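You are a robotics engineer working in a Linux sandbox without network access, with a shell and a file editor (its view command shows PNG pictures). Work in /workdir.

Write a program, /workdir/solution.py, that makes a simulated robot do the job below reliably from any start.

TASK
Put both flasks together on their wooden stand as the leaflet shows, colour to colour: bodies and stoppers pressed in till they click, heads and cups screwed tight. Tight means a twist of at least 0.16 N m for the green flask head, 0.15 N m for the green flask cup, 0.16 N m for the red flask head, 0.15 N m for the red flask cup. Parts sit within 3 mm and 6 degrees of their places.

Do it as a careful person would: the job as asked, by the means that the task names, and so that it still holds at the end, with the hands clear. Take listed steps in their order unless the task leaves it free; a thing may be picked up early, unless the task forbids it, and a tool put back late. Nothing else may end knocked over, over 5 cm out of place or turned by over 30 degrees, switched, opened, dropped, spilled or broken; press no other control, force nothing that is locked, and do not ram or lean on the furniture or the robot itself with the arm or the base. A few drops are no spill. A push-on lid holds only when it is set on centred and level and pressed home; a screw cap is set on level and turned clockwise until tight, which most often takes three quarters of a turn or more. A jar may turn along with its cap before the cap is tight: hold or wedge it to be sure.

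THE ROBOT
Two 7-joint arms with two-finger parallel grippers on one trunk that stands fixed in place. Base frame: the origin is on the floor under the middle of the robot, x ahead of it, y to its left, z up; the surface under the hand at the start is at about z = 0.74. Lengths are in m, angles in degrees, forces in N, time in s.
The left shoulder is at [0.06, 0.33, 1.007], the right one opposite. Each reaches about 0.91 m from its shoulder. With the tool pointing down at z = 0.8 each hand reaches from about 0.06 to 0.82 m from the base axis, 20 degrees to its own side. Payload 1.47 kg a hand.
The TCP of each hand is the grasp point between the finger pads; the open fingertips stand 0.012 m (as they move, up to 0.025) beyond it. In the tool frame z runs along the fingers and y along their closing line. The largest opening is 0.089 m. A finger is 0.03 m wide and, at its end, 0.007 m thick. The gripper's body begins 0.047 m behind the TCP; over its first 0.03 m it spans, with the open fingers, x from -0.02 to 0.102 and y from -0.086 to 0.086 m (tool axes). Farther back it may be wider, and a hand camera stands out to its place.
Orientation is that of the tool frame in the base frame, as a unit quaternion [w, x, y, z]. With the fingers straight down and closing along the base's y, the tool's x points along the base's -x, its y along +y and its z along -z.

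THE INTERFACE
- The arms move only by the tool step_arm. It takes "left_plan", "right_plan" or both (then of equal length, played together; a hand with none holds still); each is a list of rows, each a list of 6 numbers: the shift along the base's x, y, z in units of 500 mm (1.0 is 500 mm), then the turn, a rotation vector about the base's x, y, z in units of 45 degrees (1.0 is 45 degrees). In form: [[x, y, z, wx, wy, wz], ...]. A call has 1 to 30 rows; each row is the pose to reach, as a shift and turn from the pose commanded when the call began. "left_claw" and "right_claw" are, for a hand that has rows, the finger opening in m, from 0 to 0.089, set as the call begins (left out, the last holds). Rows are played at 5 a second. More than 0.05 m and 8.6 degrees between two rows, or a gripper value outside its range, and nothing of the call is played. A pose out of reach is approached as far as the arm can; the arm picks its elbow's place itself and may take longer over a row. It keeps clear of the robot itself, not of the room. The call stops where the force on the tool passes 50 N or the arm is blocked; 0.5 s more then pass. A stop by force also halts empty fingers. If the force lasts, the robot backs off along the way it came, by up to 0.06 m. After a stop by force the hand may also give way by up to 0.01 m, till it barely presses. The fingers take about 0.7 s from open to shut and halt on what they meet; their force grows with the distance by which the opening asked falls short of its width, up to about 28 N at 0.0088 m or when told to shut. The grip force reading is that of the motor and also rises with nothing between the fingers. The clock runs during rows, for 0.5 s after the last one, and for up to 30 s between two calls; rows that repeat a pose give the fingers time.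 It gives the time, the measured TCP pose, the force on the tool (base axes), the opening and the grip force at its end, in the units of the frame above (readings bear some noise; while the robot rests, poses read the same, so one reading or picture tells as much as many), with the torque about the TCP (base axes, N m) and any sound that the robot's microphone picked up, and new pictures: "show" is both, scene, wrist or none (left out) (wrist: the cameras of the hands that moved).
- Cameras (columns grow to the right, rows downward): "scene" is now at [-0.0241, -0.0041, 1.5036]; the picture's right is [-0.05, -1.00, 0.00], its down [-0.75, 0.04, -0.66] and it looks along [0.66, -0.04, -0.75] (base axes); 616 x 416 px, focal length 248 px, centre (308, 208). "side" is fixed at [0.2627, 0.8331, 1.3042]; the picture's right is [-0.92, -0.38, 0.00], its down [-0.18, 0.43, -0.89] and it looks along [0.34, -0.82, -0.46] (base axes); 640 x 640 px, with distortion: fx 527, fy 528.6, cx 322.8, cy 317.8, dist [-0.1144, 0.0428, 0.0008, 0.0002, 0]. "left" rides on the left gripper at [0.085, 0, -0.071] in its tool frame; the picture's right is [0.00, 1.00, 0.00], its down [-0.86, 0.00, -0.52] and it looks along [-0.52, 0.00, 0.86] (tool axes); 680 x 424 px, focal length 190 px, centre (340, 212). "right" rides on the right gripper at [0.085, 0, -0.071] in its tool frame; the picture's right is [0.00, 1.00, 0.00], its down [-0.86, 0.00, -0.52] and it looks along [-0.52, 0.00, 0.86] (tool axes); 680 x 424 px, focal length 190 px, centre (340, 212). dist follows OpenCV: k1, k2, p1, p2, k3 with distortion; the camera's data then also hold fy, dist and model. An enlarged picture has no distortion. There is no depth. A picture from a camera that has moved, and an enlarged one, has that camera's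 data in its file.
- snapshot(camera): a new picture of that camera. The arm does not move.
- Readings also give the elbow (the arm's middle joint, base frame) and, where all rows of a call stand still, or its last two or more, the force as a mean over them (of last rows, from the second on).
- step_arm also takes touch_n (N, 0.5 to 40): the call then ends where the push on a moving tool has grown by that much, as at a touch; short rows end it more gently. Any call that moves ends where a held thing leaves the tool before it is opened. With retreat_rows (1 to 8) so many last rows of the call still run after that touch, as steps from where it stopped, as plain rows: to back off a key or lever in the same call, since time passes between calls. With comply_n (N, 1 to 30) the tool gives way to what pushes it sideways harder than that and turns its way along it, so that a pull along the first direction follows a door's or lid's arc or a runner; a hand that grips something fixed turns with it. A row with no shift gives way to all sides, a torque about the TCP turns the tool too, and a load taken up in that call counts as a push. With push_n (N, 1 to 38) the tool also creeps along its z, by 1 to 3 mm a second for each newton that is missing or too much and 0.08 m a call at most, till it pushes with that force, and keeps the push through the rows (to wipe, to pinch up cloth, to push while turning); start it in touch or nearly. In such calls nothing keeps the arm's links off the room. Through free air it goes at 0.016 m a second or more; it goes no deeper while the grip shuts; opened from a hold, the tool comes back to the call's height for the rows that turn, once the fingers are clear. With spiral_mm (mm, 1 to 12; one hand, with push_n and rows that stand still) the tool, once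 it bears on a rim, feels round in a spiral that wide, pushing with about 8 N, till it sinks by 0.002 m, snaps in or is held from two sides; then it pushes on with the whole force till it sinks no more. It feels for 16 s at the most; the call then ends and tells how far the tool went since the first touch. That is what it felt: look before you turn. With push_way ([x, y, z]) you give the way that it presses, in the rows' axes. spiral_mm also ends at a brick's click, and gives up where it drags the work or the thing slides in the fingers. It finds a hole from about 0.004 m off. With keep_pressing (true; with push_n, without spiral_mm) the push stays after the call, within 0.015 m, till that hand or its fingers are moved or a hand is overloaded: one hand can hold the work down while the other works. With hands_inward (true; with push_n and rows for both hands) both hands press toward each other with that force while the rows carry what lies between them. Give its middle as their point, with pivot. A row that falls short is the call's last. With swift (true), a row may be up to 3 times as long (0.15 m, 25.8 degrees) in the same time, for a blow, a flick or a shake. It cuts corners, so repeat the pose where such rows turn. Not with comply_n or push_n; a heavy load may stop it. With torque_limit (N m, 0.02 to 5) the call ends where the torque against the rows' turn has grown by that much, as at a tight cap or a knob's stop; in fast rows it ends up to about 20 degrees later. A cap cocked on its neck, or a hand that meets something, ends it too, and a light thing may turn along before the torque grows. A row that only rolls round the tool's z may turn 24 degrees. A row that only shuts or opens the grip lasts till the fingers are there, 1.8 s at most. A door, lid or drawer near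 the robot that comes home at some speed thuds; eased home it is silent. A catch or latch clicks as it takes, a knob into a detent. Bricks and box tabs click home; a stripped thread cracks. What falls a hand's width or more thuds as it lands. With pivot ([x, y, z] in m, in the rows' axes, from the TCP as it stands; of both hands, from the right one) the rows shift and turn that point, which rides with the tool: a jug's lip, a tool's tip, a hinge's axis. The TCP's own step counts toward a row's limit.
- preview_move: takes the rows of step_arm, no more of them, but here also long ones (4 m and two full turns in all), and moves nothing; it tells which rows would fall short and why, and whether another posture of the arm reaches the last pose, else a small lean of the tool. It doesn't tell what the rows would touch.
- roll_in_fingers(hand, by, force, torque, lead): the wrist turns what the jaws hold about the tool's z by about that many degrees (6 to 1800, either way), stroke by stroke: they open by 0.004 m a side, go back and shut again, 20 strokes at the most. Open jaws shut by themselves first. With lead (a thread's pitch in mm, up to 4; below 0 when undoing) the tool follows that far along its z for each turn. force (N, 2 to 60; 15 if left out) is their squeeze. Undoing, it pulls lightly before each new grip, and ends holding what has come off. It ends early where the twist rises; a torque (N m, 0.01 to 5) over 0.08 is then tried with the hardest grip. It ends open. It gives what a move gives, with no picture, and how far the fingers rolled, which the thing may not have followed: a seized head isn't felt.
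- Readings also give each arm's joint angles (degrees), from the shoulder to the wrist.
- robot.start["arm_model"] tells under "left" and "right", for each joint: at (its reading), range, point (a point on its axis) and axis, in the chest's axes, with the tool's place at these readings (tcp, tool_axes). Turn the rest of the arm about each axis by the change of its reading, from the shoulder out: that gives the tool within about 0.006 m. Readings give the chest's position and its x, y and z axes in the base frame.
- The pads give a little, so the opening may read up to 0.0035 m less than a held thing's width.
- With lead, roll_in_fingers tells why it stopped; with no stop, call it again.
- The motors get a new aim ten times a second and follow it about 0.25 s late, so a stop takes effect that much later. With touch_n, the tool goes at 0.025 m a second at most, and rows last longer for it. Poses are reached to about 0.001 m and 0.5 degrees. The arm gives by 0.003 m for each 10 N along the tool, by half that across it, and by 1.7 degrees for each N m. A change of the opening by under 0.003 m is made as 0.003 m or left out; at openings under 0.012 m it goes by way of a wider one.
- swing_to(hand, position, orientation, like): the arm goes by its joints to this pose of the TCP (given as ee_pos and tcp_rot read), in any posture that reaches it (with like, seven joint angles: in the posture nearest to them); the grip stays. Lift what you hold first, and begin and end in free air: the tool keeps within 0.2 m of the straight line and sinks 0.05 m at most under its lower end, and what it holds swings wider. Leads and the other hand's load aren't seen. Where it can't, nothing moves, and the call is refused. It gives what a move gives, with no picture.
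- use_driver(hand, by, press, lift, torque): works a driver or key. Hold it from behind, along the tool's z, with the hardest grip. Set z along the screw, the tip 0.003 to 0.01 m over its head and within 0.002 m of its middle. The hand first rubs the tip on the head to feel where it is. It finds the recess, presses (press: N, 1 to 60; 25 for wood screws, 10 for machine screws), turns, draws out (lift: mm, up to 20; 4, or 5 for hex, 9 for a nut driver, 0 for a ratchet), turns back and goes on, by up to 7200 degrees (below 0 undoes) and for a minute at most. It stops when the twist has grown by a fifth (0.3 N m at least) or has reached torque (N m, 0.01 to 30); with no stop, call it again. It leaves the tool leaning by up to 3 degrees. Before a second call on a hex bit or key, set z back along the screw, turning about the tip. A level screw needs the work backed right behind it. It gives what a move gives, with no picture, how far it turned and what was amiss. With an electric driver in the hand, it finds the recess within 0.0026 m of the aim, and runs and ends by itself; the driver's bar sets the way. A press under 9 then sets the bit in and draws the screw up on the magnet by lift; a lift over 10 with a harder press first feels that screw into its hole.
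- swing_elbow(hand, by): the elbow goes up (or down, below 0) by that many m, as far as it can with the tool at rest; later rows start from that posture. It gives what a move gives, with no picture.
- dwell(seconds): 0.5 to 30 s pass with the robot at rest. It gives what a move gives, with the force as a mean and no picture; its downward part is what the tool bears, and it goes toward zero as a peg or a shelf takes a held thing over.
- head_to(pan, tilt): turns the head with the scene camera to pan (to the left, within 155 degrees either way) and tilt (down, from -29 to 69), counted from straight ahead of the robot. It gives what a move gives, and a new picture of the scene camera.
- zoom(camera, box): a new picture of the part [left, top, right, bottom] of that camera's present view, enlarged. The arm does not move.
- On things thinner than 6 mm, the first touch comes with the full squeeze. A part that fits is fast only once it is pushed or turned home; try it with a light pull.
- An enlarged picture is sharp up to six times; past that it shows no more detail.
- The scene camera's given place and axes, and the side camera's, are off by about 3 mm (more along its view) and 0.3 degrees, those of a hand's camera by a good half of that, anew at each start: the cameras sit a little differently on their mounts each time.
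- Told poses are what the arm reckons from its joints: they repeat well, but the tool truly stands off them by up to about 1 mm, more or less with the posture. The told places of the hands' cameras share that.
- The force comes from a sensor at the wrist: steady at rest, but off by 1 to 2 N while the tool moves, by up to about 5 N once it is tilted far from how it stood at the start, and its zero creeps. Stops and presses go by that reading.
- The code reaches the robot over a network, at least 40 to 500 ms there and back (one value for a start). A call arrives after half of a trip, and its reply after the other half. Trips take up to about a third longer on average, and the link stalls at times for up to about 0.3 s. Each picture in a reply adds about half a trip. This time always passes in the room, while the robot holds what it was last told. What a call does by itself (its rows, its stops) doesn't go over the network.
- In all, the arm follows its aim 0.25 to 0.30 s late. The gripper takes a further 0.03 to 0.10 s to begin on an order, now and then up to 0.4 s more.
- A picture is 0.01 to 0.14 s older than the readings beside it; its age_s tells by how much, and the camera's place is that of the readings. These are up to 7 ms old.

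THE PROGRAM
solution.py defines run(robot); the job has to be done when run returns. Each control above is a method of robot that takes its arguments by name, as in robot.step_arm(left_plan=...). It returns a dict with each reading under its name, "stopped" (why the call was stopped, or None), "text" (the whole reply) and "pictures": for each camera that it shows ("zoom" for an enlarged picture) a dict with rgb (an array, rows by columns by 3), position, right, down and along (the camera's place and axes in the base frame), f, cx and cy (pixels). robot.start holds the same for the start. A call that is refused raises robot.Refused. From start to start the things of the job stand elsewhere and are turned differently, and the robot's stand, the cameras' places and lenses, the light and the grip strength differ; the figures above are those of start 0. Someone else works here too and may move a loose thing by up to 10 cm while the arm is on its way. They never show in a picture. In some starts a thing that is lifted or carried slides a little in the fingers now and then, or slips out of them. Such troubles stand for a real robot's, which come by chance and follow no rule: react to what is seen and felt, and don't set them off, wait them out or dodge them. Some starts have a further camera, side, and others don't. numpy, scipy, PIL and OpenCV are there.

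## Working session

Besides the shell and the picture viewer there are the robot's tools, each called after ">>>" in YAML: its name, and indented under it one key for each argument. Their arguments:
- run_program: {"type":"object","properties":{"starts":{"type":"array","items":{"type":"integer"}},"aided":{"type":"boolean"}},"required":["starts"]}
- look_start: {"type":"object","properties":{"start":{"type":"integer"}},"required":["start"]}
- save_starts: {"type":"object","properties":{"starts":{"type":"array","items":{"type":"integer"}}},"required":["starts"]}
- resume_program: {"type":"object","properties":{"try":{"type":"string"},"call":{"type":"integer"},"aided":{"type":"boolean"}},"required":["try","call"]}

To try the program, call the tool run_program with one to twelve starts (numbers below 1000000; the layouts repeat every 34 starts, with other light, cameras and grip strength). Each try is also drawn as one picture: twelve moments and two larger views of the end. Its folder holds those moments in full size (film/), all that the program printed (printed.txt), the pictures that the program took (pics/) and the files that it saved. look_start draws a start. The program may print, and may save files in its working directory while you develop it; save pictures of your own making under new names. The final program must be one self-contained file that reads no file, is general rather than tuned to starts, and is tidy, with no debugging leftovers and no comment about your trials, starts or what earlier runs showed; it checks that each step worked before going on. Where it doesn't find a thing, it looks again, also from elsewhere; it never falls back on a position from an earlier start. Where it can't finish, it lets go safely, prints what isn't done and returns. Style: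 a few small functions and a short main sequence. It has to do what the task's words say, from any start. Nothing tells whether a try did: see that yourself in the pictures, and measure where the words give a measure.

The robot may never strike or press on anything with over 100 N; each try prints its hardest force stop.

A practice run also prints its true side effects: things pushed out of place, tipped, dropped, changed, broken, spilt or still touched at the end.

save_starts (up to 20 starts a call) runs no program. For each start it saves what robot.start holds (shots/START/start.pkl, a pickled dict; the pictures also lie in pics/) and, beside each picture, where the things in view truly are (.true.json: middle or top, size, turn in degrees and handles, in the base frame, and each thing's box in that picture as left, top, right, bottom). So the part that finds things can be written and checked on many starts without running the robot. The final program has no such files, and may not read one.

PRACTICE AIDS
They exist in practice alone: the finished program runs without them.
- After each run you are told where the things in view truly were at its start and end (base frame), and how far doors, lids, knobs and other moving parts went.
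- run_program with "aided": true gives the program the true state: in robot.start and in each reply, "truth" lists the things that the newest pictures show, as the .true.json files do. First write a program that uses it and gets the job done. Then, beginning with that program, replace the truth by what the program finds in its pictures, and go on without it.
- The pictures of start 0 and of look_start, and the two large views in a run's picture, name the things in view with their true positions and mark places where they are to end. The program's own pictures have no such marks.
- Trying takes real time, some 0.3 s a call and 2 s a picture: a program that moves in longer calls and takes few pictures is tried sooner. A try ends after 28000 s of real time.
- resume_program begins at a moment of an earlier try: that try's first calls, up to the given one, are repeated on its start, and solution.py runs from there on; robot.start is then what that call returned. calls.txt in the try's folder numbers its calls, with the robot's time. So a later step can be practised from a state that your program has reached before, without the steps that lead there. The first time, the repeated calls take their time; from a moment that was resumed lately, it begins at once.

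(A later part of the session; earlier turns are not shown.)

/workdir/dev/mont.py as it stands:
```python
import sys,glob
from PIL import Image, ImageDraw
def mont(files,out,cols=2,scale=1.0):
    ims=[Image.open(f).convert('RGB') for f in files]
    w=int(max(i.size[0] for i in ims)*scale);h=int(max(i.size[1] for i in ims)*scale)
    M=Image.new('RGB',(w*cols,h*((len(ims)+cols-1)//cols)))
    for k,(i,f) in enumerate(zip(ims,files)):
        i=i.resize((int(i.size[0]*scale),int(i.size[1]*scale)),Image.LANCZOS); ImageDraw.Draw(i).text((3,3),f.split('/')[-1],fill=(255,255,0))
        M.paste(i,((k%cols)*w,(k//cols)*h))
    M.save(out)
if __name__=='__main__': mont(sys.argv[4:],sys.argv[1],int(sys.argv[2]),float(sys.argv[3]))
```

>>> run_program:
  starts: [35,36,37,38,39,40,41,42,43,44,45,46]
  aided: true

```text
start 35: the program ran to its end; ended at 15 s after 14 calls; force stops 0; side effects: none; picture: runs/009_start35/film.png
truly, at the start (base frame, m): green flask boot middle [0.38, 0.185, 0.75], turned 118.0 degrees; green carry ring middle [0.362, -0.168, 0.744], turned -140.0 degrees; small tea strainer middle [0.599, -0.147, 0.771], turned -83.0 degrees; red flask boot middle [0.512, -0.276, 0.759], turned -88.0 degrees; red carry ring middle [0.455, 0.291, 0.752], turned 30.0 degrees; large tea strainer middle [0.695, 0.322, 0.771], turned -96.0 degrees; green flask body middle [0.698, 0.145, 0.773], turned -121.0 degrees; green flask head middle [0.64, 0.477, 0.759], turned -100.0 degrees; green spout stopper middle [0.61, 0.388, 0.758], turned 135.0 degrees; green flask cup middle [0.672, -0.25, 0.764], turned -90.0 degrees; red flask body middle [0.741, -0.051, 0.777], turned -19.0 degrees; red flask head middle [0.679, -0.348,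 0.768], turned -93.0 degrees; red spout stopper middle [0.575, -0.295, 0.758], turned 13.0 degrees; red flask cup middle [0.629, 0.182, 0.764], turned -78.0 degrees; flask stand middle [0.603, 0.01, 0.758], turned -90.0 degrees; flask kit board middle [0.603, 0.01, 0.747], turned -90.0 degrees
truly, at the end (base frame, m): green flask boot middle [0.38, 0.185, 0.75], turned 118.0 degrees; green carry ring middle [0.362, -0.168, 0.744], turned -140.0 degrees; small tea strainer middle [0.599, -0.147, 0.771], turned -83.0 degrees; red flask boot middle [0.512, -0.276, 0.759], turned -88.0 degrees; red carry ring middle [0.455, 0.291, 0.752], turned 30.0 degrees; large tea strainer middle [0.695, 0.322, 0.771], turned -96.0 degrees; green flask body middle [0.698, 0.145, 0.773], turned -121.0 degrees; green flask head middle [0.64, 0.477, 0.759], turned -100.0 degrees; green spout stopper middle [0.61, 0.388, 0.758], turned 135.0 degrees; green flask cup middle [0.672, -0.25, 0.764], turned -90.0 degrees; red flask body middle [0.741, -0.051, 0.777], turned -19.0 degrees; red flask head middle [0.679, -0.348, 0.768], turned -93.0 degrees; red spout stopper middle [0.575, -0.295, 0.758], turned 13.0 degrees; red flask cup middle [0.629, 0.182, 0.764], turned -78.0 degrees; flask stand middle [0.603, 0.01, 0.758], turned -90.0 degrees; flask kit board middle [0.603, 0.01, 0.747], turned -90.0 degrees
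begin 1798544164.209746
ik [-12. -22.  -5. 126.   7.  53. -20.] 1.1159061984895238e-16
swing left t 3.5 [0.5028, 0.4505, 1.0999] [-10.9, -22.1, -6.4, 125.4, 6.2, 53.0, -19.9] None
ik [-12. -22.  -5. 126.   7.  53. -20.] 3.235512473641577e-16
swing right t 7.9 [0.5023, -0.4497, 1.1003] [-11.2, -22.4, -5.9, 125.8, 6.2, 52.7, -19.8] None
left t 10.8 -> [0.5031 0.1498 1.0994] err mm [ 0.1 -0.2 -0.3] deg 0.31 F [0.2, 0.4, -0.3] T [-0.05, -0.01, -0.03] w 0.0888 0.0 stop None J [-4.3, -20.0, 26.5, 121.6, -1.0, 53.0, 23.1]
right t 14.1 -> [ 0.5031 -0.1497  1.0995] err mm [ 0.1  0.3 -0.2] deg 0.12 F [-0.4, 0.0, 0.4] T [0.0, -0.05, 0.0] w 0.0888 0.0 stop None J [-4.7, -19.9, 26.7, 121.5, -0.8, 53.2, 22.9]
wall 20.537768840789795

start 36: the program ran to its end; ended at 13 s after 14 calls; force stops 0; side effects: none; picture: runs/009_start36/film.png
truly, at the start (base frame, m): green flask boot middle [0.408, 0.191, 0.75], turned -147.0 degrees; green carry ring middle [0.528, -0.294, 0.753], turned 6.0 degrees; small tea strainer middle [0.663, -0.349, 0.771], turned -14.0 degrees; red flask boot middle [0.428, -0.099, 0.75], turned -146.0 degrees; red carry ring middle [0.456, 0.36, 0.751], turned 128.0 degrees; large tea strainer middle [0.667, 0.306, 0.771], turned 14.0 degrees; green flask body middle [0.708, 0.235, 0.773], turned 8.0 degrees; green flask head middle [0.707, 0.393, 0.768], turned 159.0 degrees; green spout stopper middle [0.728, 0.313, 0.758], turned 145.0 degrees; green flask cup middle [0.715, -0.009, 0.764], turned 167.0 degrees; red flask body middle [0.619, -0.17, 0.776], turned 125.0 degrees; red flask head middle [0.681, -0.278, 0.768], turned -13.0 degrees; red spout stopper middle [0.713, -0.092, 0.758], turned -112.0 degrees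; red flask cup middle [0.591, 0.269, 0.764], turned -25.0 degrees; flask stand middle [0.603, 0.01, 0.758], turned -90.0 degrees; flask kit board middle [0.603, 0.01, 0.747], turned -90.0 degrees
truly, at the end (base frame, m): green flask boot middle [0.408, 0.191, 0.75], turned -147.0 degrees; green carry ring middle [0.528, -0.294, 0.753], turned 6.0 degrees; small tea strainer middle [0.663, -0.349, 0.771], turned -14.0 degrees; red flask boot middle [0.428, -0.099, 0.75], turned -146.0 degrees; red carry ring middle [0.456, 0.36, 0.751], turned 128.0 degrees; large tea strainer middle [0.667, 0.306, 0.771], turned 14.0 degrees; green flask body middle [0.708, 0.235, 0.773], turned 8.0 degrees; green flask head middle [0.707, 0.393, 0.768], turned 159.0 degrees; green spout stopper middle [0.728, 0.313, 0.758], turned 145.0 degrees; green flask cup middle [0.715, -0.009, 0.764], turned 167.0 degrees; red flask body middle [0.619, -0.17, 0.776], turned 125.0 degrees; red flask head middle [0.681, -0.278, 0.768], turned -13.0 degrees; red spout stopper middle [0.713, -0.092, 0.758], turned -112.0 degrees; red flask cup middle [0.591, 0.269, 0.764], turned -25.0 degrees; flask stand middle [0.603, 0.01, 0.758], turned -90.0 degrees; flask kit board middle [0.603, 0.01, 0.747], turned -90.0 degrees
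begin 1798544164.2355857
ik [-12. -22.  -5. 126.   7.  53. -20.] 3.5843948483587345e-16
swing left t 3.6 [0.5025, 0.4503, 1.0997] [-9.9, -22.4, -7.1, 125.8, 5.6, 52.5, -19.3] None
ik [-12. -22.  -5. 126.   6.  53. -20.] 1.2696112333284285e-16
swing right t 7.1 [0.5029, -0.4503, 1.0994] [-11.6, -22.1, -5.6, 125.5, 6.2, 52.9, -19.8] None
left t 9.7 -> [0.5031 0.1493 1.0995] err mm [ 0.1 -0.7 -0.2] deg 0.04 F [0.1, 0.8, -0.6] T [-0.11, -0.01, -0.06] w 0.0888 0.1 stop None J [-4.9, -19.9, 27.0, 121.5, -0.6, 53.2, 22.8]
right t 12.3 -> [ 0.5026 -0.1499  1.1001] err mm [-0.4  0.1  0.4] deg 0.24 F [0.1, -0.2, 0.0] T [0.03, 0.01, 0.0] w 0.0888 0.1 stop None J [-4.9, -20.2, 27.0, 121.6, -0.6, 53.1, 22.8]
wall 19.120822191238403

start 37: the program ran to its end; ended at 12 s after 14 calls; force stops 0; side effects: none; picture: runs/009_start37/film.png
truly, at the start (base frame, m): green flask boot middle [0.509, -0.17, 0.758], turned 99.0 degrees; green carry ring middle [0.609, -0.489, 0.754], turned 138.0 degrees; small tea strainer middle [0.656, -0.261, 0.771], turned -41.0 degrees; red flask boot middle [0.508, -0.253, 0.758], turned -24.0 degrees; red carry ring middle [0.532, 0.284, 0.753], turned -125.0 degrees; large tea strainer middle [0.736, 0.236, 0.771], turned -35.0 degrees; green flask body middle [0.651, 0.318, 0.772], turned 89.0 degrees; green flask head middle [0.656, 0.157, 0.768], turned 101.0 degrees; green spout stopper middle [0.807, 0.222, 0.75], turned -105.0 degrees; green flask cup middle [0.68, -0.364, 0.764], turned 138.0 degrees; red flask body middle [0.776, -0.358, 0.776], turned 174.0 degrees; red flask head middle [0.8, -0.187, 0.767], turned -177.0 degrees; red spout stopper middle [0.725, -0.455, 0.758], turned 58.0 degrees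; red flask cup middle [0.653, 0.085, 0.764], turned -90.0 degrees; flask stand middle [0.653, -0.09, 0.758], turned -90.0 degrees; flask kit board middle [0.653, -0.09, 0.747], turned -90.0 degrees
truly, at the end (base frame, m): green flask boot middle [0.509, -0.17, 0.758], turned 99.0 degrees; green carry ring middle [0.609, -0.489, 0.754], turned 138.0 degrees; small tea strainer middle [0.656, -0.261, 0.771], turned -41.0 degrees; red flask boot middle [0.508, -0.253, 0.758], turned -24.0 degrees; red carry ring middle [0.532, 0.284, 0.753], turned -125.0 degrees; large tea strainer middle [0.736, 0.236, 0.771], turned -35.0 degrees; green flask body middle [0.651, 0.318, 0.772], turned 89.0 degrees; green flask head middle [0.656, 0.157, 0.768], turned 101.0 degrees; green spout stopper middle [0.807, 0.222, 0.75], turned -105.0 degrees; green flask cup middle [0.68, -0.364, 0.764], turned 138.0 degrees; red flask body middle [0.776, -0.358, 0.776], turned 174.0 degrees; red flask head middle [0.8, -0.187, 0.767], turned -177.0 degrees; red spout stopper middle [0.725, -0.455, 0.758], turned 58.0 degrees; red flask cup middle [0.653, 0.085, 0.764], turned -90.0 degrees; flask stand middle [0.653, -0.09, 0.758], turned -90.0 degrees; flask kit board middle [0.653, -0.09, 0.747], turned -90.0 degrees
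begin 1798544164.3086274
ik [-12. -22.  -5. 126.   7.  53. -20.] 3.3453583494040345e-16
swing left t 3.3 [0.5028, 0.4502, 1.0998] [-12.7, -22.2, -4.8, 125.7, 7.1, 52.7, -20.7] None
ik [-12. -22.  -5. 126.   7.  53. -20.] 4.058412619566472e-16
swing right t 6.6 [0.5029, -0.4506, 1.0994] [-11.0, -22.1, -6.3, 125.5, 6.4, 53.0, -20.1] None
left t 9.0 -> [0.5032 0.1492 1.0998] err mm [ 0.2 -0.8  0.1] deg 0.12 F [0.1, 0.1, -0.2] T [-0.04, 0.02, -0.01] w 0.0888 0.0 stop None J [-6.2, -20.1, 28.1, 121.3, -0.1, 53.3, 22.4]
right t 11.6 -> [ 0.5036 -0.149   1.0996] err mm [ 0.6  1.  -0.1] deg 0.17 F [-0.1, 0.2, 0.1] T [-0.04, -0.03, -0.01] w 0.0888 0.1 stop None J [-4.5, -19.7, 26.6, 121.3, -0.9, 53.3, 23.1]
wall 18.117080211639404

start 38: the program ran to its end; ended at 20 s after 14 calls; force stops 0; side effects: none; picture: runs/009_start38/film.png
truly, at the start (base frame, m): green flask boot middle [0.405, -0.146, 0.75], turned -176.0 degrees; green carry ring middle [0.475, -0.275, 0.753], turned -122.0 degrees; small tea strainer middle [0.714, -0.355, 0.771], turned -24.0 degrees; red flask boot middle [0.511, -0.489, 0.759], turned -32.0 degrees; red carry ring middle [0.463, 0.184, 0.754], turned -4.0 degrees; large tea strainer middle [0.699, 0.286, 0.771], turned -105.0 degrees; green flask body middle [0.682, 0.11, 0.773], turned -83.0 degrees; green flask head middle [0.591, 0.196, 0.768], turned -147.0 degrees; green spout stopper middle [0.692, 0.021, 0.758], turned -170.0 degrees; green flask cup middle [0.715, -0.119, 0.764], turned 78.0 degrees; red flask body middle [0.698, -0.432, 0.776], turned -42.0 degrees; red flask head middle [0.593, -0.393, 0.768], turned -116.0 degrees; red spout stopper middle [0.738, -0.25, 0.758], turned 51.0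 degrees; red flask cup middle [0.603, 0.085, 0.764], turned -90.0 degrees; flask stand middle [0.603, -0.09, 0.758], turned -90.0 degrees; flask kit board middle [0.603, -0.09, 0.747], turned -90.0 degrees
truly, at the end (base frame, m): green flask boot middle [0.405, -0.146, 0.75], turned -176.0 degrees; green carry ring middle [0.475, -0.275, 0.753], turned -122.0 degrees; small tea strainer middle [0.714, -0.355, 0.771], turned -24.0 degrees; red flask boot middle [0.511, -0.489, 0.759], turned -32.0 degrees; red carry ring middle [0.463, 0.184, 0.754], turned -4.0 degrees; large tea strainer middle [0.699, 0.286, 0.771], turned -105.0 degrees; green flask body middle [0.682, 0.11, 0.773], turned -83.0 degrees; green flask head middle [0.591, 0.196, 0.768], turned -147.0 degrees; green spout stopper middle [0.692, 0.021, 0.758], turned -170.0 degrees; green flask cup middle [0.715, -0.119, 0.764], turned 78.0 degrees; red flask body middle [0.698, -0.432, 0.776], turned -42.0 degrees; red flask head middle [0.593, -0.393, 0.768], turned -116.0 degrees; red spout stopper middle [0.738, -0.25, 0.758], turned 51.0 degrees; red flask cup middle [0.603, 0.085, 0.764], turned -90.0 degrees; flask stand middle [0.603, -0.09, 0.758], turned -90.0 degrees; flask kit board middle [0.603, -0.09, 0.747], turned -90.0 degrees
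begin 1798544161.6236787
ik [-12. -22.  -5. 126.   7.  53. -20.] 2.2338762255313087e-16
swing left t 3.6 [0.5028, 0.4504, 1.0999] [-11.1, -22.2, -6.2, 125.6, 6.4, 52.7, -20.3] None
ik [-12. -22.  -5. 126.   7.  53. -20.] 2.5486715683129e-16
swing right t 9.4 [0.5025, -0.45, 1.0999] [-12.8, -22.4, -4.6, 126.0, 6.8, 52.4, -20.3] None
left t 13.3 -> [0.5034 0.1494 1.1   ] err mm [ 0.4 -0.6  0.3] deg 0.27 F [0.2, 0.1, 0.3] T [-0.01, 0.03, -0.01] w 0.0888 0.1 stop None J [-4.7, -19.8, 26.8, 121.3, -0.8, 53.4, 23.2]
right t 17.8 -> [ 0.5033 -0.1495  1.0989] err mm [ 0.3  0.5 -0.8] deg 0.21 F [0.1, 0.1, -0.3] T [0.0, -0.03, -0.01] w 0.0888 0.0 stop None J [-6.1, -19.9, 27.9, 121.3, 0.0, 53.4, 22.3]
wall 25.375787019729614

start 39: the program ran to its end; ended at 13 s after 14 calls; force stops 0; side effects: none; picture: runs/009_start39/film.png
truly, at the start (base frame, m): green flask boot middle [0.487, 0.105, 0.759], turned -44.0 degrees; green carry ring middle [0.473, -0.389, 0.753], turned -77.0 degrees; small tea strainer middle [0.654, -0.374, 0.771], turned 30.0 degrees; red flask boot middle [0.407, -0.099, 0.75], turned -138.0 degrees; red carry ring middle [0.364, 0.212, 0.744], turned 118.0 degrees; large tea strainer middle [0.727, 0.197, 0.771], turned 16.0 degrees; green flask body middle [0.702, 0.456, 0.764], turned -121.0 degrees; green flask head middle [0.603, 0.223, 0.768], turned -90.0 degrees; green spout stopper middle [0.666, 0.14, 0.758], turned 39.0 degrees; green flask cup middle [0.729, -0.38, 0.764], turned -29.0 degrees; red flask body middle [0.733, -0.102, 0.776], turned 83.0 degrees; red flask head middle [0.567, -0.394, 0.768], turned 80.0 degrees; red spout stopper middle [0.696, -0.285, 0.758], turned -65.0 degrees; red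 flask cup middle [0.603, 0.135, 0.764], turned -90.0 degrees; flask stand middle [0.603, -0.04, 0.758], turned -90.0 degrees; flask kit board middle [0.603, -0.04, 0.747], turned -90.0 degrees
truly, at the end (base frame, m): green flask boot middle [0.487, 0.105, 0.759], turned -44.0 degrees; green carry ring middle [0.473, -0.389, 0.753], turned -77.0 degrees; small tea strainer middle [0.654, -0.374, 0.771], turned 30.0 degrees; red flask boot middle [0.407, -0.099, 0.75], turned -138.0 degrees; red carry ring middle [0.364, 0.212, 0.744], turned 118.0 degrees; large tea strainer middle [0.727, 0.197, 0.771], turned 16.0 degrees; green flask body middle [0.702, 0.456, 0.764], turned -121.0 degrees; green flask head middle [0.603, 0.223, 0.768], turned -90.0 degrees; green spout stopper middle [0.666, 0.14, 0.758], turned 39.0 degrees; green flask cup middle [0.729, -0.38, 0.764], turned -29.0 degrees; red flask body middle [0.733, -0.102, 0.776], turned 83.0 degrees; red flask head middle [0.567, -0.394, 0.768], turned 80.0 degrees; red spout stopper middle [0.696, -0.285, 0.758], turned -65.0 degrees; red flask cup middle [0.603, 0.135, 0.764], turned -90.0 degrees; flask stand middle [0.603, -0.04, 0.758], turned -90.0 degrees; flask kit board middle [0.603, -0.04, 0.747], turned -90.0 degrees
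begin 1798544142.4719326
ik [-12. -22.  -5. 126.   7.  53. -20.] 2.490042117722515e-16
swing left t 3.2 [0.5026, 0.4504, 1.0996] [-11.3, -22.3, -6.0, 125.8, 6.4, 52.5, -20.1] None
ik [-12. -22.  -5. 126.   6.  53. -20.] 4.3461950343448886e-16
swing right t 6.8 [0.503, -0.4507, 1.0997] [-11.1, -22.0, -6.2, 125.3, 6.3, 53.1, -19.9] None
left t 9.3 -> [0.5034 0.1494 1.1002] err mm [ 0.4 -0.6  0.5] deg 0.13 F [1.5, 0.9, -0.2] T [-0.13, 0.19, -0.05] w 0.0887 0.2 stop None J [-4.9, -19.9, 26.9, 121.4, -0.7, 53.2, 22.8]
right t 12.1 -> [ 0.5031 -0.1502  1.1001] err mm [ 0.1 -0.2  0.4] deg 0.29 F [-0.2, -0.7, -0.1] T [0.1, -0.06, 0.06] w 0.0887 0.2 stop None J [-4.5, -20.1, 26.5, 121.7, -0.8, 53.0, 22.9]
wall 19.248283863067627

start 40: the program ran to its end; ended at 13 s after 14 calls; force stops 0; side effects: none; picture: runs/009_start40/film.png
truly, at the start (base frame, m): green flask boot middle [0.472, 0.124, 0.759], turned -149.0 degrees; green carry ring middle [0.51, -0.241, 0.753], turned 80.0 degrees; small tea strainer middle [0.623, -0.415, 0.771], turned 88.0 degrees; red flask boot middle [0.399, -0.093, 0.75], turned 27.0 degrees; red carry ring middle [0.482, 0.217, 0.753], turned 148.0 degrees; large tea strainer middle [0.671, 0.206, 0.771], turned -123.0 degrees; green flask body middle [0.726, 0.076, 0.773], turned 104.0 degrees; green flask head middle [0.725, 0.302, 0.768], turned -41.0 degrees; green spout stopper middle [0.682, 0.386, 0.749], turned 30.0 degrees; green flask cup middle [0.659, -0.238, 0.764], turned -3.0 degrees; red flask body middle [0.742, -0.221, 0.776], turned 62.0 degrees; red flask head middle [0.703, -0.417, 0.768], turned -103.0 degrees; red spout stopper middle [0.735, -0.041, 0.758], turned 110.0 degrees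; red flask cup middle [0.603, 0.135, 0.764], turned -90.0 degrees; flask stand middle [0.603, -0.04, 0.758], turned -90.0 degrees; flask kit board middle [0.603, -0.04, 0.747], turned -90.0 degrees
truly, at the end (base frame, m): green flask boot middle [0.472, 0.124, 0.759], turned -149.0 degrees; green carry ring middle [0.51, -0.241, 0.753], turned 80.0 degrees; small tea strainer middle [0.623, -0.415, 0.771], turned 88.0 degrees; red flask boot middle [0.399, -0.093, 0.75], turned 27.0 degrees; red carry ring middle [0.482, 0.217, 0.753], turned 148.0 degrees; large tea strainer middle [0.671, 0.206, 0.771], turned -123.0 degrees; green flask body middle [0.726, 0.076, 0.773], turned 104.0 degrees; green flask head middle [0.725, 0.302, 0.768], turned -41.0 degrees; green spout stopper middle [0.682, 0.386, 0.749], turned 30.0 degrees; green flask cup middle [0.659, -0.238, 0.764], turned -3.0 degrees; red flask body middle [0.742, -0.221, 0.776], turned 62.0 degrees; red flask head middle [0.703, -0.417, 0.768], turned -103.0 degrees; red spout stopper middle [0.735, -0.041, 0.758], turned 110.0 degrees; red flask cup middle [0.603, 0.135, 0.764], turned -90.0 degrees; flask stand middle [0.603, -0.04, 0.758], turned -90.0 degrees; flask kit board middle [0.603, -0.04, 0.747], turned -90.0 degrees
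begin 1798544114.932319
ik [-12. -22.  -5. 126.   7.  53. -20.] 2.5653072830031444e-16
swing left t 3.5 [0.5027, 0.4503, 1.1] [-10.0, -22.2, -7.1, 125.5, 5.8, 52.8, -19.3] None
ik [-12. -22.  -5. 126.   7.  53. -20.] 5.039282141919655e-16
swing right t 6.9 [0.5029, -0.4498, 1.0994] [-11.0, -22.3, -6.1, 125.7, 6.1, 52.7, -19.8] None
left t 9.5 -> [0.5028 0.1504 1.0996] err mm [-0.2  0.4 -0.1] deg 0.36 F [0.7, 0.2, 0.1] T [-0.02, 0.1, -0.01] w 0.0888 0.0 stop None J [-5.7, -20.0, 27.6, 121.3, -0.4, 53.5, 22.3]
right t 12.1 -> [ 0.5034 -0.1503  1.1   ] err mm [ 0.4 -0.3  0.3] deg 0.24 F [0.4, 0.2, -0.3] T [-0.04, 0.05, -0.03] w 0.0888 0.1 stop None J [-4.4, -19.8, 26.5, 121.3, -0.9, 53.4, 22.8]
wall 22.317676544189453

start 41: the program ran to its end; ended at 16 s after 14 calls; force stops 0; side effects: none; picture: runs/009_start41/film.png
truly, at the start (base frame, m): green flask boot middle [0.456, 0.081, 0.757], turned 60.0 degrees; green carry ring middle [0.462, -0.399, 0.753], turned 125.0 degrees; small tea strainer middle [0.731, -0.378, 0.771], turned -78.0 degrees; red flask boot middle [0.45, -0.202, 0.756], turned -55.0 degrees; red carry ring middle [0.533, 0.329, 0.749], turned 95.0 degrees; large tea strainer middle [0.666, 0.195, 0.771], turned 102.0 degrees; green flask body middle [0.693, 0.085, 0.811], turned -90.0 degrees; green flask head middle [0.599, 0.209, 0.768], turned -2.0 degrees; green spout stopper middle [0.673, 0.138, 0.758], turned 32.0 degrees; green flask cup middle [0.636, -0.357, 0.764], turned -72.0 degrees; red flask body middle [0.745, -0.146, 0.775], turned -59.0 degrees; red flask head middle [0.715, -0.459, 0.768], turned 179.0 degrees; red spout stopper middle [0.632, -0.276, 0.758], turned 33.0 degrees; red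 flask cup middle [0.603, 0.085, 0.764], turned -90.0 degrees; flask stand middle [0.603, -0.09, 0.758], turned -90.0 degrees; flask kit board middle [0.603, -0.09, 0.747], turned -90.0 degrees
truly, at the end (base frame, m): green flask boot middle [0.456, 0.081, 0.757], turned 60.0 degrees; green carry ring middle [0.462, -0.399, 0.753], turned 125.0 degrees; small tea strainer middle [0.731, -0.378, 0.771], turned -78.0 degrees; red flask boot middle [0.45, -0.202, 0.756], turned -55.0 degrees; red carry ring middle [0.533, 0.329, 0.749], turned 95.0 degrees; large tea strainer middle [0.666, 0.195, 0.771], turned 102.0 degrees; green flask body middle [0.693, 0.085, 0.811], turned -90.0 degrees; green flask head middle [0.599, 0.209, 0.768], turned -2.0 degrees; green spout stopper middle [0.673, 0.138, 0.758], turned 32.0 degrees; green flask cup middle [0.636, -0.357, 0.764], turned -72.0 degrees; red flask body middle [0.745, -0.146, 0.775], turned -59.0 degrees; red flask head middle [0.715, -0.459, 0.768], turned 179.0 degrees; red spout stopper middle [0.632, -0.276, 0.758], turned 33.0 degrees; red flask cup middle [0.603, 0.085, 0.764], turned -90.0 degrees; flask stand middle [0.603, -0.09, 0.758], turned -90.0 degrees; flask kit board middle [0.603, -0.09, 0.747], turned -90.0 degrees
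begin 1798544142.6123202
ik [-12. -22.  -5. 126.   7.  53. -20.] 3.597520333334862e-16
swing left t 4.3 [0.5034, 0.4498, 1.0997] [-10.6, -22.1, -6.4, 125.5, 5.8, 52.8, -19.4] None
ik [-12. -22.  -5. 126.   7.  53. -20.] 2.8459511200594516e-16
swing right t 9.3 [0.5029, -0.4497, 1.0998] [-13.0, -22.1, -4.3, 125.5, 6.8, 52.9, -20.3] None
left t 12.1 -> [0.5028 0.1502 1.099 ] err mm [-0.2  0.2 -0.7] deg 0.04 F [-0.1, 0.1, 0.0] T [0.01, -0.03, 0.0] w 0.0888 0.0 stop None J [-4.0, -19.8, 26.0, 121.5, -0.9, 53.3, 22.8]
right t 15.4 -> [ 0.5028 -0.1498  1.1   ] err mm [-0.2  0.2  0.3] deg 0.27 F [-0.9, 0.1, -1.3] T [0.0, -0.22, -0.01] w 0.0888 0.0 stop None J [-6.2, -20.4, 27.8, 121.7, 0.6, 53.0, 21.9]
wall 22.09852910041809

start 42: the program ran to its end; ended at 13 s after 14 calls; force stops 0; side effects: none; picture: runs/009_start42/film.png
truly, at the start (base frame, m): green flask boot middle [0.468, 0.139, 0.759], turned -81.0 degrees; green carry ring middle [0.482, -0.282, 0.753], turned -178.0 degrees; small tea strainer middle [0.573, -0.369, 0.771], turned -163.0 degrees; red flask boot middle [0.4, -0.053, 0.75], turned 159.0 degrees; red carry ring middle [0.483, 0.28, 0.753], turned 26.0 degrees; large tea strainer middle [0.726, 0.341, 0.771], turned 93.0 degrees; green flask body middle [0.715, 0.229, 0.773], turned -63.0 degrees; green flask head middle [0.634, 0.261, 0.768], turned -177.0 degrees; green spout stopper middle [0.637, 0.378, 0.758], turned 156.0 degrees; green flask cup middle [0.669, -0.383, 0.764], turned -66.0 degrees; red flask body middle [0.722, -0.234, 0.776], turned 71.0 degrees; red flask head middle [0.61, -0.23, 0.768], turned 23.0 degrees; red spout stopper middle [0.636, -0.143, 0.758], turned -81.0 degrees; red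 flask cup middle [0.609, 0.176, 0.764], turned 52.0 degrees; flask stand middle [0.603, 0.01, 0.758], turned -90.0 degrees; flask kit board middle [0.603, 0.01, 0.747], turned -90.0 degrees
truly, at the end (base frame, m): green flask boot middle [0.468, 0.139, 0.759], turned -81.0 degrees; green carry ring middle [0.482, -0.282, 0.753], turned -178.0 degrees; small tea strainer middle [0.573, -0.369, 0.771], turned -163.0 degrees; red flask boot middle [0.4, -0.053, 0.75], turned 159.0 degrees; red carry ring middle [0.483, 0.28, 0.753], turned 26.0 degrees; large tea strainer middle [0.726, 0.341, 0.771], turned 93.0 degrees; green flask body middle [0.715, 0.229, 0.773], turned -63.0 degrees; green flask head middle [0.634, 0.261, 0.768], turned -177.0 degrees; green spout stopper middle [0.637, 0.378, 0.758], turned 156.0 degrees; green flask cup middle [0.669, -0.383, 0.764], turned -66.0 degrees; red flask body middle [0.722, -0.234, 0.776], turned 71.0 degrees; red flask head middle [0.61, -0.23, 0.768], turned 23.0 degrees; red spout stopper middle [0.636, -0.143, 0.758], turned -81.0 degrees; red flask cup middle [0.609, 0.176, 0.764], turned 52.0 degrees; flask stand middle [0.603, 0.01, 0.758], turned -90.0 degrees; flask kit board middle [0.603, 0.01, 0.747], turned -90.0 degrees
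begin 1798544110.7219422
ik [-12. -22.  -5. 126.   6.  53. -20.] 5.243904073464288e-16
swing left t 3.5 [0.5025, 0.45, 1.0997] [-11.9, -22.4, -5.4, 125.8, 6.3, 52.6, -19.8] None
ik [-12. -22.  -5. 126.   7.  53. -20.] 3.730835734306202e-16
swing right t 7.0 [0.5027, -0.45, 1.0994] [-11.2, -22.2, -6.0, 125.7, 6.2, 52.7, -19.9] None
left t 9.6 -> [0.503  0.1499 1.0995] err mm [ 0.  -0.1 -0.2] deg 0.17 F [0.0, -0.4, -0.1] T [0.08, -0.01, 0.01] w 0.0888 0.0 stop None J [-5.1, -20.0, 27.0, 121.5, -0.4, 53.2, 22.5]
right t 12.6 -> [ 0.5036 -0.1499  1.0996] err mm [ 0.6  0.1 -0.1] deg 0.23 F [0.1, 0.0, -0.1] T [-0.01, 0.0, 0.0] w 0.0888 0.1 stop None J [-4.5, -19.8, 26.4, 121.4, -0.5, 53.2, 22.6]
wall 22.555383682250977

start 43: the program ran to its end; ended at 20 s after 14 calls; force stops 0; side effects: none; picture: runs/009_start43/film.png
truly, at the start (base frame, m): green flask boot middle [0.468, 0.203, 0.759], turned 176.0 degrees; green carry ring middle [0.387, -0.149, 0.744], turned 118.0 degrees; small tea strainer middle [0.627, -0.382, 0.757], turned -175.0 degrees; red flask boot middle [0.456, 0.001, 0.757], turned -98.0 degrees; red carry ring middle [0.555, 0.315, 0.753], turned -161.0 degrees; large tea strainer middle [0.715, 0.172, 0.771], turned -67.0 degrees; green flask body middle [0.726, 0.252, 0.773], turned -162.0 degrees; green flask head middle [0.68, 0.45, 0.768], turned -13.0 degrees; green spout stopper middle [0.63, 0.36, 0.758], turned -161.0 degrees; green flask cup middle [0.741, -0.13, 0.764], turned -144.0 degrees; red flask body middle [0.717, -0.03, 0.776], turned 165.0 degrees; red flask head middle [0.742, -0.245, 0.768], turned 108.0 degrees; red spout stopper middle [0.717, -0.313, 0.758], turned 30.0 degrees; red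 flask cup middle [0.634, 0.224, 0.764], turned 147.0 degrees; flask stand middle [0.603, 0.06, 0.758], turned -90.0 degrees; flask kit board middle [0.603, 0.06, 0.747], turned -90.0 degrees
truly, at the end (base frame, m): green flask boot middle [0.468, 0.203, 0.759], turned 176.0 degrees; green carry ring middle [0.387, -0.149, 0.744], turned 118.0 degrees; small tea strainer middle [0.627, -0.382, 0.757], turned -175.0 degrees; red flask boot middle [0.456, 0.001, 0.757], turned -98.0 degrees; red carry ring middle [0.555, 0.315, 0.753], turned -161.0 degrees; large tea strainer middle [0.715, 0.172, 0.771], turned -67.0 degrees; green flask body middle [0.726, 0.252, 0.773], turned -162.0 degrees; green flask head middle [0.68, 0.45, 0.768], turned -13.0 degrees; green spout stopper middle [0.63, 0.36, 0.758], turned -161.0 degrees; green flask cup middle [0.741, -0.13, 0.764], turned -144.0 degrees; red flask body middle [0.717, -0.03, 0.776], turned 165.0 degrees; red flask head middle [0.742, -0.245, 0.768], turned 108.0 degrees; red spout stopper middle [0.717, -0.313, 0.758], turned 30.0 degrees; red flask cup middle [0.634, 0.224, 0.764], turned 147.0 degrees; flask stand middle [0.603, 0.06, 0.758], turned -90.0 degrees; flask kit board middle [0.603, 0.06, 0.747], turned -90.0 degrees
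begin 1798544115.327467
ik [-12. -22.  -5. 126.   7.  53. -20.] 4.3406581483157296e-16
swing left t 3.8 [0.5032, 0.4507, 1.0995] [-10.1, -22.2, -7.0, 125.6, 6.0, 52.6, -19.9] None
ik [-12. -22.  -5. 126.   6.  53. -20.] 4.734203903231176e-16
swing right t 8.9 [0.5026, -0.4503, 1.0996] [-10.6, -22.3, -6.6, 125.7, 6.1, 52.6, -19.8] None
left t 13.1 -> [0.5031 0.1491 1.1   ] err mm [ 0.1 -0.9  0.3] deg 0.17 F [0.3, 0.6, 0.3] T [-0.07, 0.09, -0.02] w 0.0887 0.0 stop None J [-3.7, -19.7, 26.0, 121.3, -1.3, 53.4, 23.4]
right t 18.0 -> [ 0.5032 -0.1494  1.1001] err mm [0.2 0.6 0.4] deg 0.07 F [0.5, 0.3, 0.8] T [-0.03, 0.1, 0.0] w 0.0887 0.1 stop None J [-4.1, -19.8, 26.2, 121.4, -1.0, 53.2, 23.0]
wall 27.98509383201599

start 44: the program ran to its end; ended at 13 s after 14 calls; force stops 0; side effects: none; picture: runs/009_start44/film.png
truly, at the start (base frame, m): green flask boot middle [0.457, 0.187, 0.758], turned -135.0 degrees; green carry ring middle [0.484, -0.096, 0.753], turned 51.0 degrees; small tea strainer middle [0.603, -0.391, 0.771], turned -90.0 degrees; red flask boot middle [0.301, -0.104, 0.75], turned 139.0 degrees; red carry ring middle [0.508, 0.332, 0.753], turned -122.0 degrees; large tea strainer middle [0.695, 0.149, 0.771], turned 21.0 degrees; green flask body middle [0.676, 0.322, 0.773], turned -50.0 degrees; green flask head middle [0.603, 0.223, 0.768], turned -90.0 degrees; green spout stopper middle [0.584, 0.342, 0.758], turned 4.0 degrees; green flask cup middle [0.662, -0.28, 0.764], turned -77.0 degrees; red flask body middle [0.709, -0.006, 0.776], turned -148.0 degrees; red flask head middle [0.685, -0.388, 0.768], turned -153.0 degrees; red spout stopper middle [0.699, -0.117, 0.758], turned 29.0 degrees; red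 flask cup middle [0.603, 0.135, 0.764], turned -90.0 degrees; flask stand middle [0.603, -0.04, 0.758], turned -90.0 degrees; flask kit board middle [0.603, -0.04, 0.747], turned -90.0 degrees
truly, at the end (base frame, m): green flask boot middle [0.457, 0.187, 0.758], turned -135.0 degrees; green carry ring middle [0.484, -0.096, 0.753], turned 51.0 degrees; small tea strainer middle [0.603, -0.391, 0.771], turned -90.0 degrees; red flask boot middle [0.301, -0.104, 0.75], turned 139.0 degrees; red carry ring middle [0.508, 0.332, 0.753], turned -122.0 degrees; large tea strainer middle [0.695, 0.149, 0.771], turned 21.0 degrees; green flask body middle [0.676, 0.322, 0.773], turned -50.0 degrees; green flask head middle [0.603, 0.223, 0.768], turned -90.0 degrees; green spout stopper middle [0.584, 0.342, 0.758], turned 4.0 degrees; green flask cup middle [0.662, -0.28, 0.764], turned -77.0 degrees; red flask body middle [0.709, -0.006, 0.776], turned -148.0 degrees; red flask head middle [0.685, -0.388, 0.768], turned -153.0 degrees; red spout stopper middle [0.699, -0.117, 0.758], turned 29.0 degrees; red flask cup middle [0.603, 0.135, 0.764], turned -90.0 degrees; flask stand middle [0.603, -0.04, 0.758], turned -90.0 degrees; flask kit board middle [0.603, -0.04, 0.747], turned -90.0 degrees
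begin 1798544115.011175
ik [-12. -22.  -5. 126.   7.  53. -20.] 2.3620338041935166e-16
swing left t 3.6 [0.5025, 0.4503, 1.1002] [-10.5, -22.3, -6.6, 125.5, 5.8, 52.9, -19.7] None
ik [-12. -22.  -5. 126.   7.  53. -20.] 6.608904112776882e-16
swing right t 7.2 [0.5031, -0.4504, 1.0998] [-11.1, -22.2, -6.2, 125.6, 6.4, 52.6, -19.9] None
left t 9.9 -> [0.5029 0.1503 1.099 ] err mm [-0.1  0.3 -0.7] deg 0.31 F [0.5, -0.3, -0.3] T [0.06, 0.04, 0.01] w 0.0888 0.1 stop None J [-3.8, -19.8, 25.8, 121.6, -0.8, 53.1, 22.9]
right t 12.7 -> [ 0.5025 -0.1499  1.099 ] err mm [-0.5  0.1 -0.7] deg 0.12 F [-0.1, -0.3, -0.1] T [0.02, -0.04, 0.01] w 0.0888 0.0 stop None J [-4.5, -20.0, 26.6, 121.7, -0.7, 53.1, 22.9]
wall 23.24516272544861

start 45: the program ran to its end; ended at 12 s after 14 calls; force stops 0; side effects: none; picture: runs/009_start45/film.png
truly, at the start (base frame, m): green flask boot middle [0.401, 0.193, 0.75], turned -147.0 degrees; green carry ring middle [0.534, -0.193, 0.753], turned 36.0 degrees; small tea strainer middle [0.783, -0.328, 0.771], turned 18.0 degrees; red flask boot middle [0.449, -0.096, 0.75], turned -136.0 degrees; red carry ring middle [0.54, 0.425, 0.751], turned -53.0 degrees; large tea strainer middle [0.723, 0.374, 0.771], turned -62.0 degrees; green flask body middle [0.758, 0.245, 0.773], turned -139.0 degrees; green flask head middle [0.675, 0.296, 0.768], turned 25.0 degrees; green spout stopper middle [0.682, 0.487, 0.749], turned -128.0 degrees; green flask cup middle [0.763, -0.054, 0.764], turned 87.0 degrees; red flask body middle [0.758, -0.223, 0.776], turned 87.0 degrees; red flask head middle [0.705, -0.386, 0.768], turned -172.0 degrees; red spout stopper middle [0.687, -0.194, 0.758], turned -89.0 degrees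; red flask cup middle [0.655, 0.214, 0.764], turned -130.0 degrees; flask stand middle [0.653, 0.01, 0.758], turned -90.0 degrees; flask kit board middle [0.653, 0.01, 0.747], turned -90.0 degrees
truly, at the end (base frame, m): green flask boot middle [0.401, 0.193, 0.75], turned -147.0 degrees; green carry ring middle [0.534, -0.193, 0.753], turned 36.0 degrees; small tea strainer middle [0.783, -0.328, 0.771], turned 18.0 degrees; red flask boot middle [0.449, -0.096, 0.75], turned -136.0 degrees; red carry ring middle [0.54, 0.425, 0.751], turned -53.0 degrees; large tea strainer middle [0.723, 0.374, 0.771], turned -62.0 degrees; green flask body middle [0.758, 0.245, 0.773], turned -139.0 degrees; green flask head middle [0.675, 0.296, 0.768], turned 25.0 degrees; green spout stopper middle [0.682, 0.487, 0.749], turned -128.0 degrees; green flask cup middle [0.763, -0.054, 0.764], turned 87.0 degrees; red flask body middle [0.758, -0.223, 0.776], turned 87.0 degrees; red flask head middle [0.705, -0.386, 0.768], turned -172.0 degrees; red spout stopper middle [0.687, -0.194, 0.758], turned -89.0 degrees; red flask cup middle [0.655, 0.214, 0.764], turned -130.0 degrees; flask stand middle [0.653, 0.01, 0.758], turned -90.0 degrees; flask kit board middle [0.653, 0.01, 0.747], turned -90.0 degrees
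begin 1798544142.4001875
ik [-12. -22.  -5. 126.   7.  53. -20.] 1.1330194725520382e-16
swing left t 3.5 [0.5026, 0.4504, 1.0999] [-9.8, -22.3, -7.3, 125.7, 5.8, 52.7, -19.9] None
ik [-12. -22.  -5. 126.   6.  53. -20.] 4.442880966252977e-16
swing right t 7.0 [0.5024, -0.45, 1.0998] [-11.7, -22.4, -5.5, 125.9, 6.4, 52.5, -19.9] None
left t 9.4 -> [0.5033 0.1499 1.0995] err mm [ 0.3 -0.1 -0.2] deg 0.36 F [0.1, -0.2, -0.3] T [0.0, 0.0, 0.03] w 0.0887 0.1 stop None J [-5.5, -20.0, 27.4, 121.5, -0.3, 53.2, 22.7]
right t 11.9 -> [ 0.5035 -0.1495  1.1007] err mm [0.5 0.5 1. ] deg 0.17 F [-0.2, -0.4, 0.2] T [0.06, 0.0, 0.0] w 0.0887 0.0 stop None J [-5.3, -19.9, 27.3, 121.2, -0.6, 53.4, 22.8]
wall 21.047216653823853

start 46: the program ran to its end; ended at 17 s after 14 calls; force stops 0; side effects: none; picture: runs/009_start46/film.png
truly, at the start (base frame, m): green flask boot middle [0.446, -0.189, 0.755], turned -145.0 degrees; green carry ring middle [0.455, -0.425, 0.752], turned 16.0 degrees; small tea strainer middle [0.611, -0.537, 0.757], turned 0.0 degrees; red flask boot middle [0.46, -0.309, 0.758], turned 122.0 degrees; red carry ring middle [0.382, 0.168, 0.744], turned -64.0 degrees; large tea strainer middle [0.678, 0.196, 0.771], turned 127.0 degrees; green flask body middle [0.72, 0.113, 0.773], turned -130.0 degrees; green flask head middle [0.629, 0.355, 0.759], turned -76.0 degrees; green spout stopper middle [0.66, 0.101, 0.758], turned 53.0 degrees; green flask cup middle [0.719, -0.162, 0.764], turned -62.0 degrees; red flask body middle [0.677, -0.422, 0.776], turned 133.0 degrees; red flask head middle [0.597, -0.273, 0.768], turned 10.0 degrees; red spout stopper middle [0.674, -0.323, 0.758], turned -5.0 degrees; red flask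 cup middle [0.598, 0.106, 0.764], turned 88.0 degrees; flask stand middle [0.603, -0.09, 0.758], turned -90.0 degrees; flask kit board middle [0.603, -0.09, 0.747], turned -90.0 degrees
truly, at the end (base frame, m): green flask boot middle [0.446, -0.189, 0.755], turned -145.0 degrees; green carry ring middle [0.455, -0.425, 0.752], turned 16.0 degrees; small tea strainer middle [0.611, -0.537, 0.757], turned 0.0 degrees; red flask boot middle [0.46, -0.309, 0.758], turned 122.0 degrees; red carry ring middle [0.382, 0.168, 0.744], turned -64.0 degrees; large tea strainer middle [0.678, 0.196, 0.771], turned 127.0 degrees; green flask body middle [0.72, 0.113, 0.773], turned -130.0 degrees; green flask head middle [0.629, 0.355, 0.759], turned -76.0 degrees; green spout stopper middle [0.66, 0.101, 0.758], turned 53.0 degrees; green flask cup middle [0.719, -0.162, 0.764], turned -62.0 degrees; red flask body middle [0.677, -0.422, 0.776], turned 133.0 degrees; red flask head middle [0.597, -0.273, 0.768], turned 10.0 degrees; red spout stopper middle [0.674, -0.323, 0.758], turned -5.0 degrees; red flask cup middle [0.598, 0.106, 0.764], turned 88.0 degrees; flask stand middle [0.603, -0.09, 0.758], turned -90.0 degrees; flask kit board middle [0.603, -0.09, 0.747], turned -90.0 degrees
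begin 1798544138.6645048
ik [-12. -22.  -5. 126.   6.  53. -20.] 1.3447865092694493e-16
swing left t 3.4 [0.5029, 0.45, 1.1004] [-10.3, -22.4, -6.8, 125.7, 6.1, 52.6, -19.8] None
ik [-12. -22.  -5. 126.   7.  53. -20.] 5.001339004885402e-16
swing right t 8.8 [0.5034, -0.4498, 1.0992] [-12.3, -22.2, -4.9, 125.7, 6.6, 52.6, -20.2] None
left t 12.2 -> [0.5032 0.1507 1.0991] err mm [ 0.2  0.7 -0.6] deg 0.37 F [0.7, 0.2, 0.5] T [-0.01, 0.11, -0.03] w 0.0889 0.0 stop None J [-3.9, -19.6, 26.0, 121.3, -1.0, 53.5, 23.1]
right t 16.0 -> [ 0.5025 -0.1498  1.1   ] err mm [-0.5  0.2  0.3] deg 0.17 F [0.0, -0.2, 0.0] T [0.02, -0.01, 0.01] w 0.0889 0.1 stop None J [-5.5, -20.2, 27.3, 121.5, 0.2, 53.2, 22.0]
wall 23.94979739189148
```

```bash
cd /workdir; ls runs; grep -h -E 'begin|wall' runs/*start3[5-9]/printed.txt runs/*start4[0-6]/printed.txt | paste - -; df -h /workdir
```

```text
002_start1
004_start0
005_start0
006_start0
007_start0
008_start0
009_start35
009_start36
009_start37
009_start38
009_start39
009_start40
009_start41
009_start42
009_start43
009_start44
009_start45
009_start46
begin 1798544164.209746	wall 20.537768840789795
begin 1798544164.2355857	wall 19.120822191238403
begin 1798544164.3086274	wall 18.117080211639404
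begin 1798544161.6236787	wall 25.375787019729614
begin 1798544142.4719326	wall 19.248283863067627
begin 1798544114.932319	wall 22.317676544189453
begin 1798544142.6123202	wall 22.09852910041809
begin 1798544110.7219422	wall 22.555383682250977
begin 1798544115.327467	wall 27.98509383201599
begin 1798544115.011175	wall 23.24516272544861
begin 1798544142.4001875	wall 21.047216653823853
begin 1798544138.6645048	wall 23.94979739189148
Filesystem      Size  Used Avail Use% Mounted on
/dev/vda        252G  1.9G   80G   3% /
```

```bash
cd /workdir; python3 dev/mont.py pics/m.png 3 0.9 $(ls runs/009_start37/pics/*.png | grep -v 000_)
```

```text
(no output)
```

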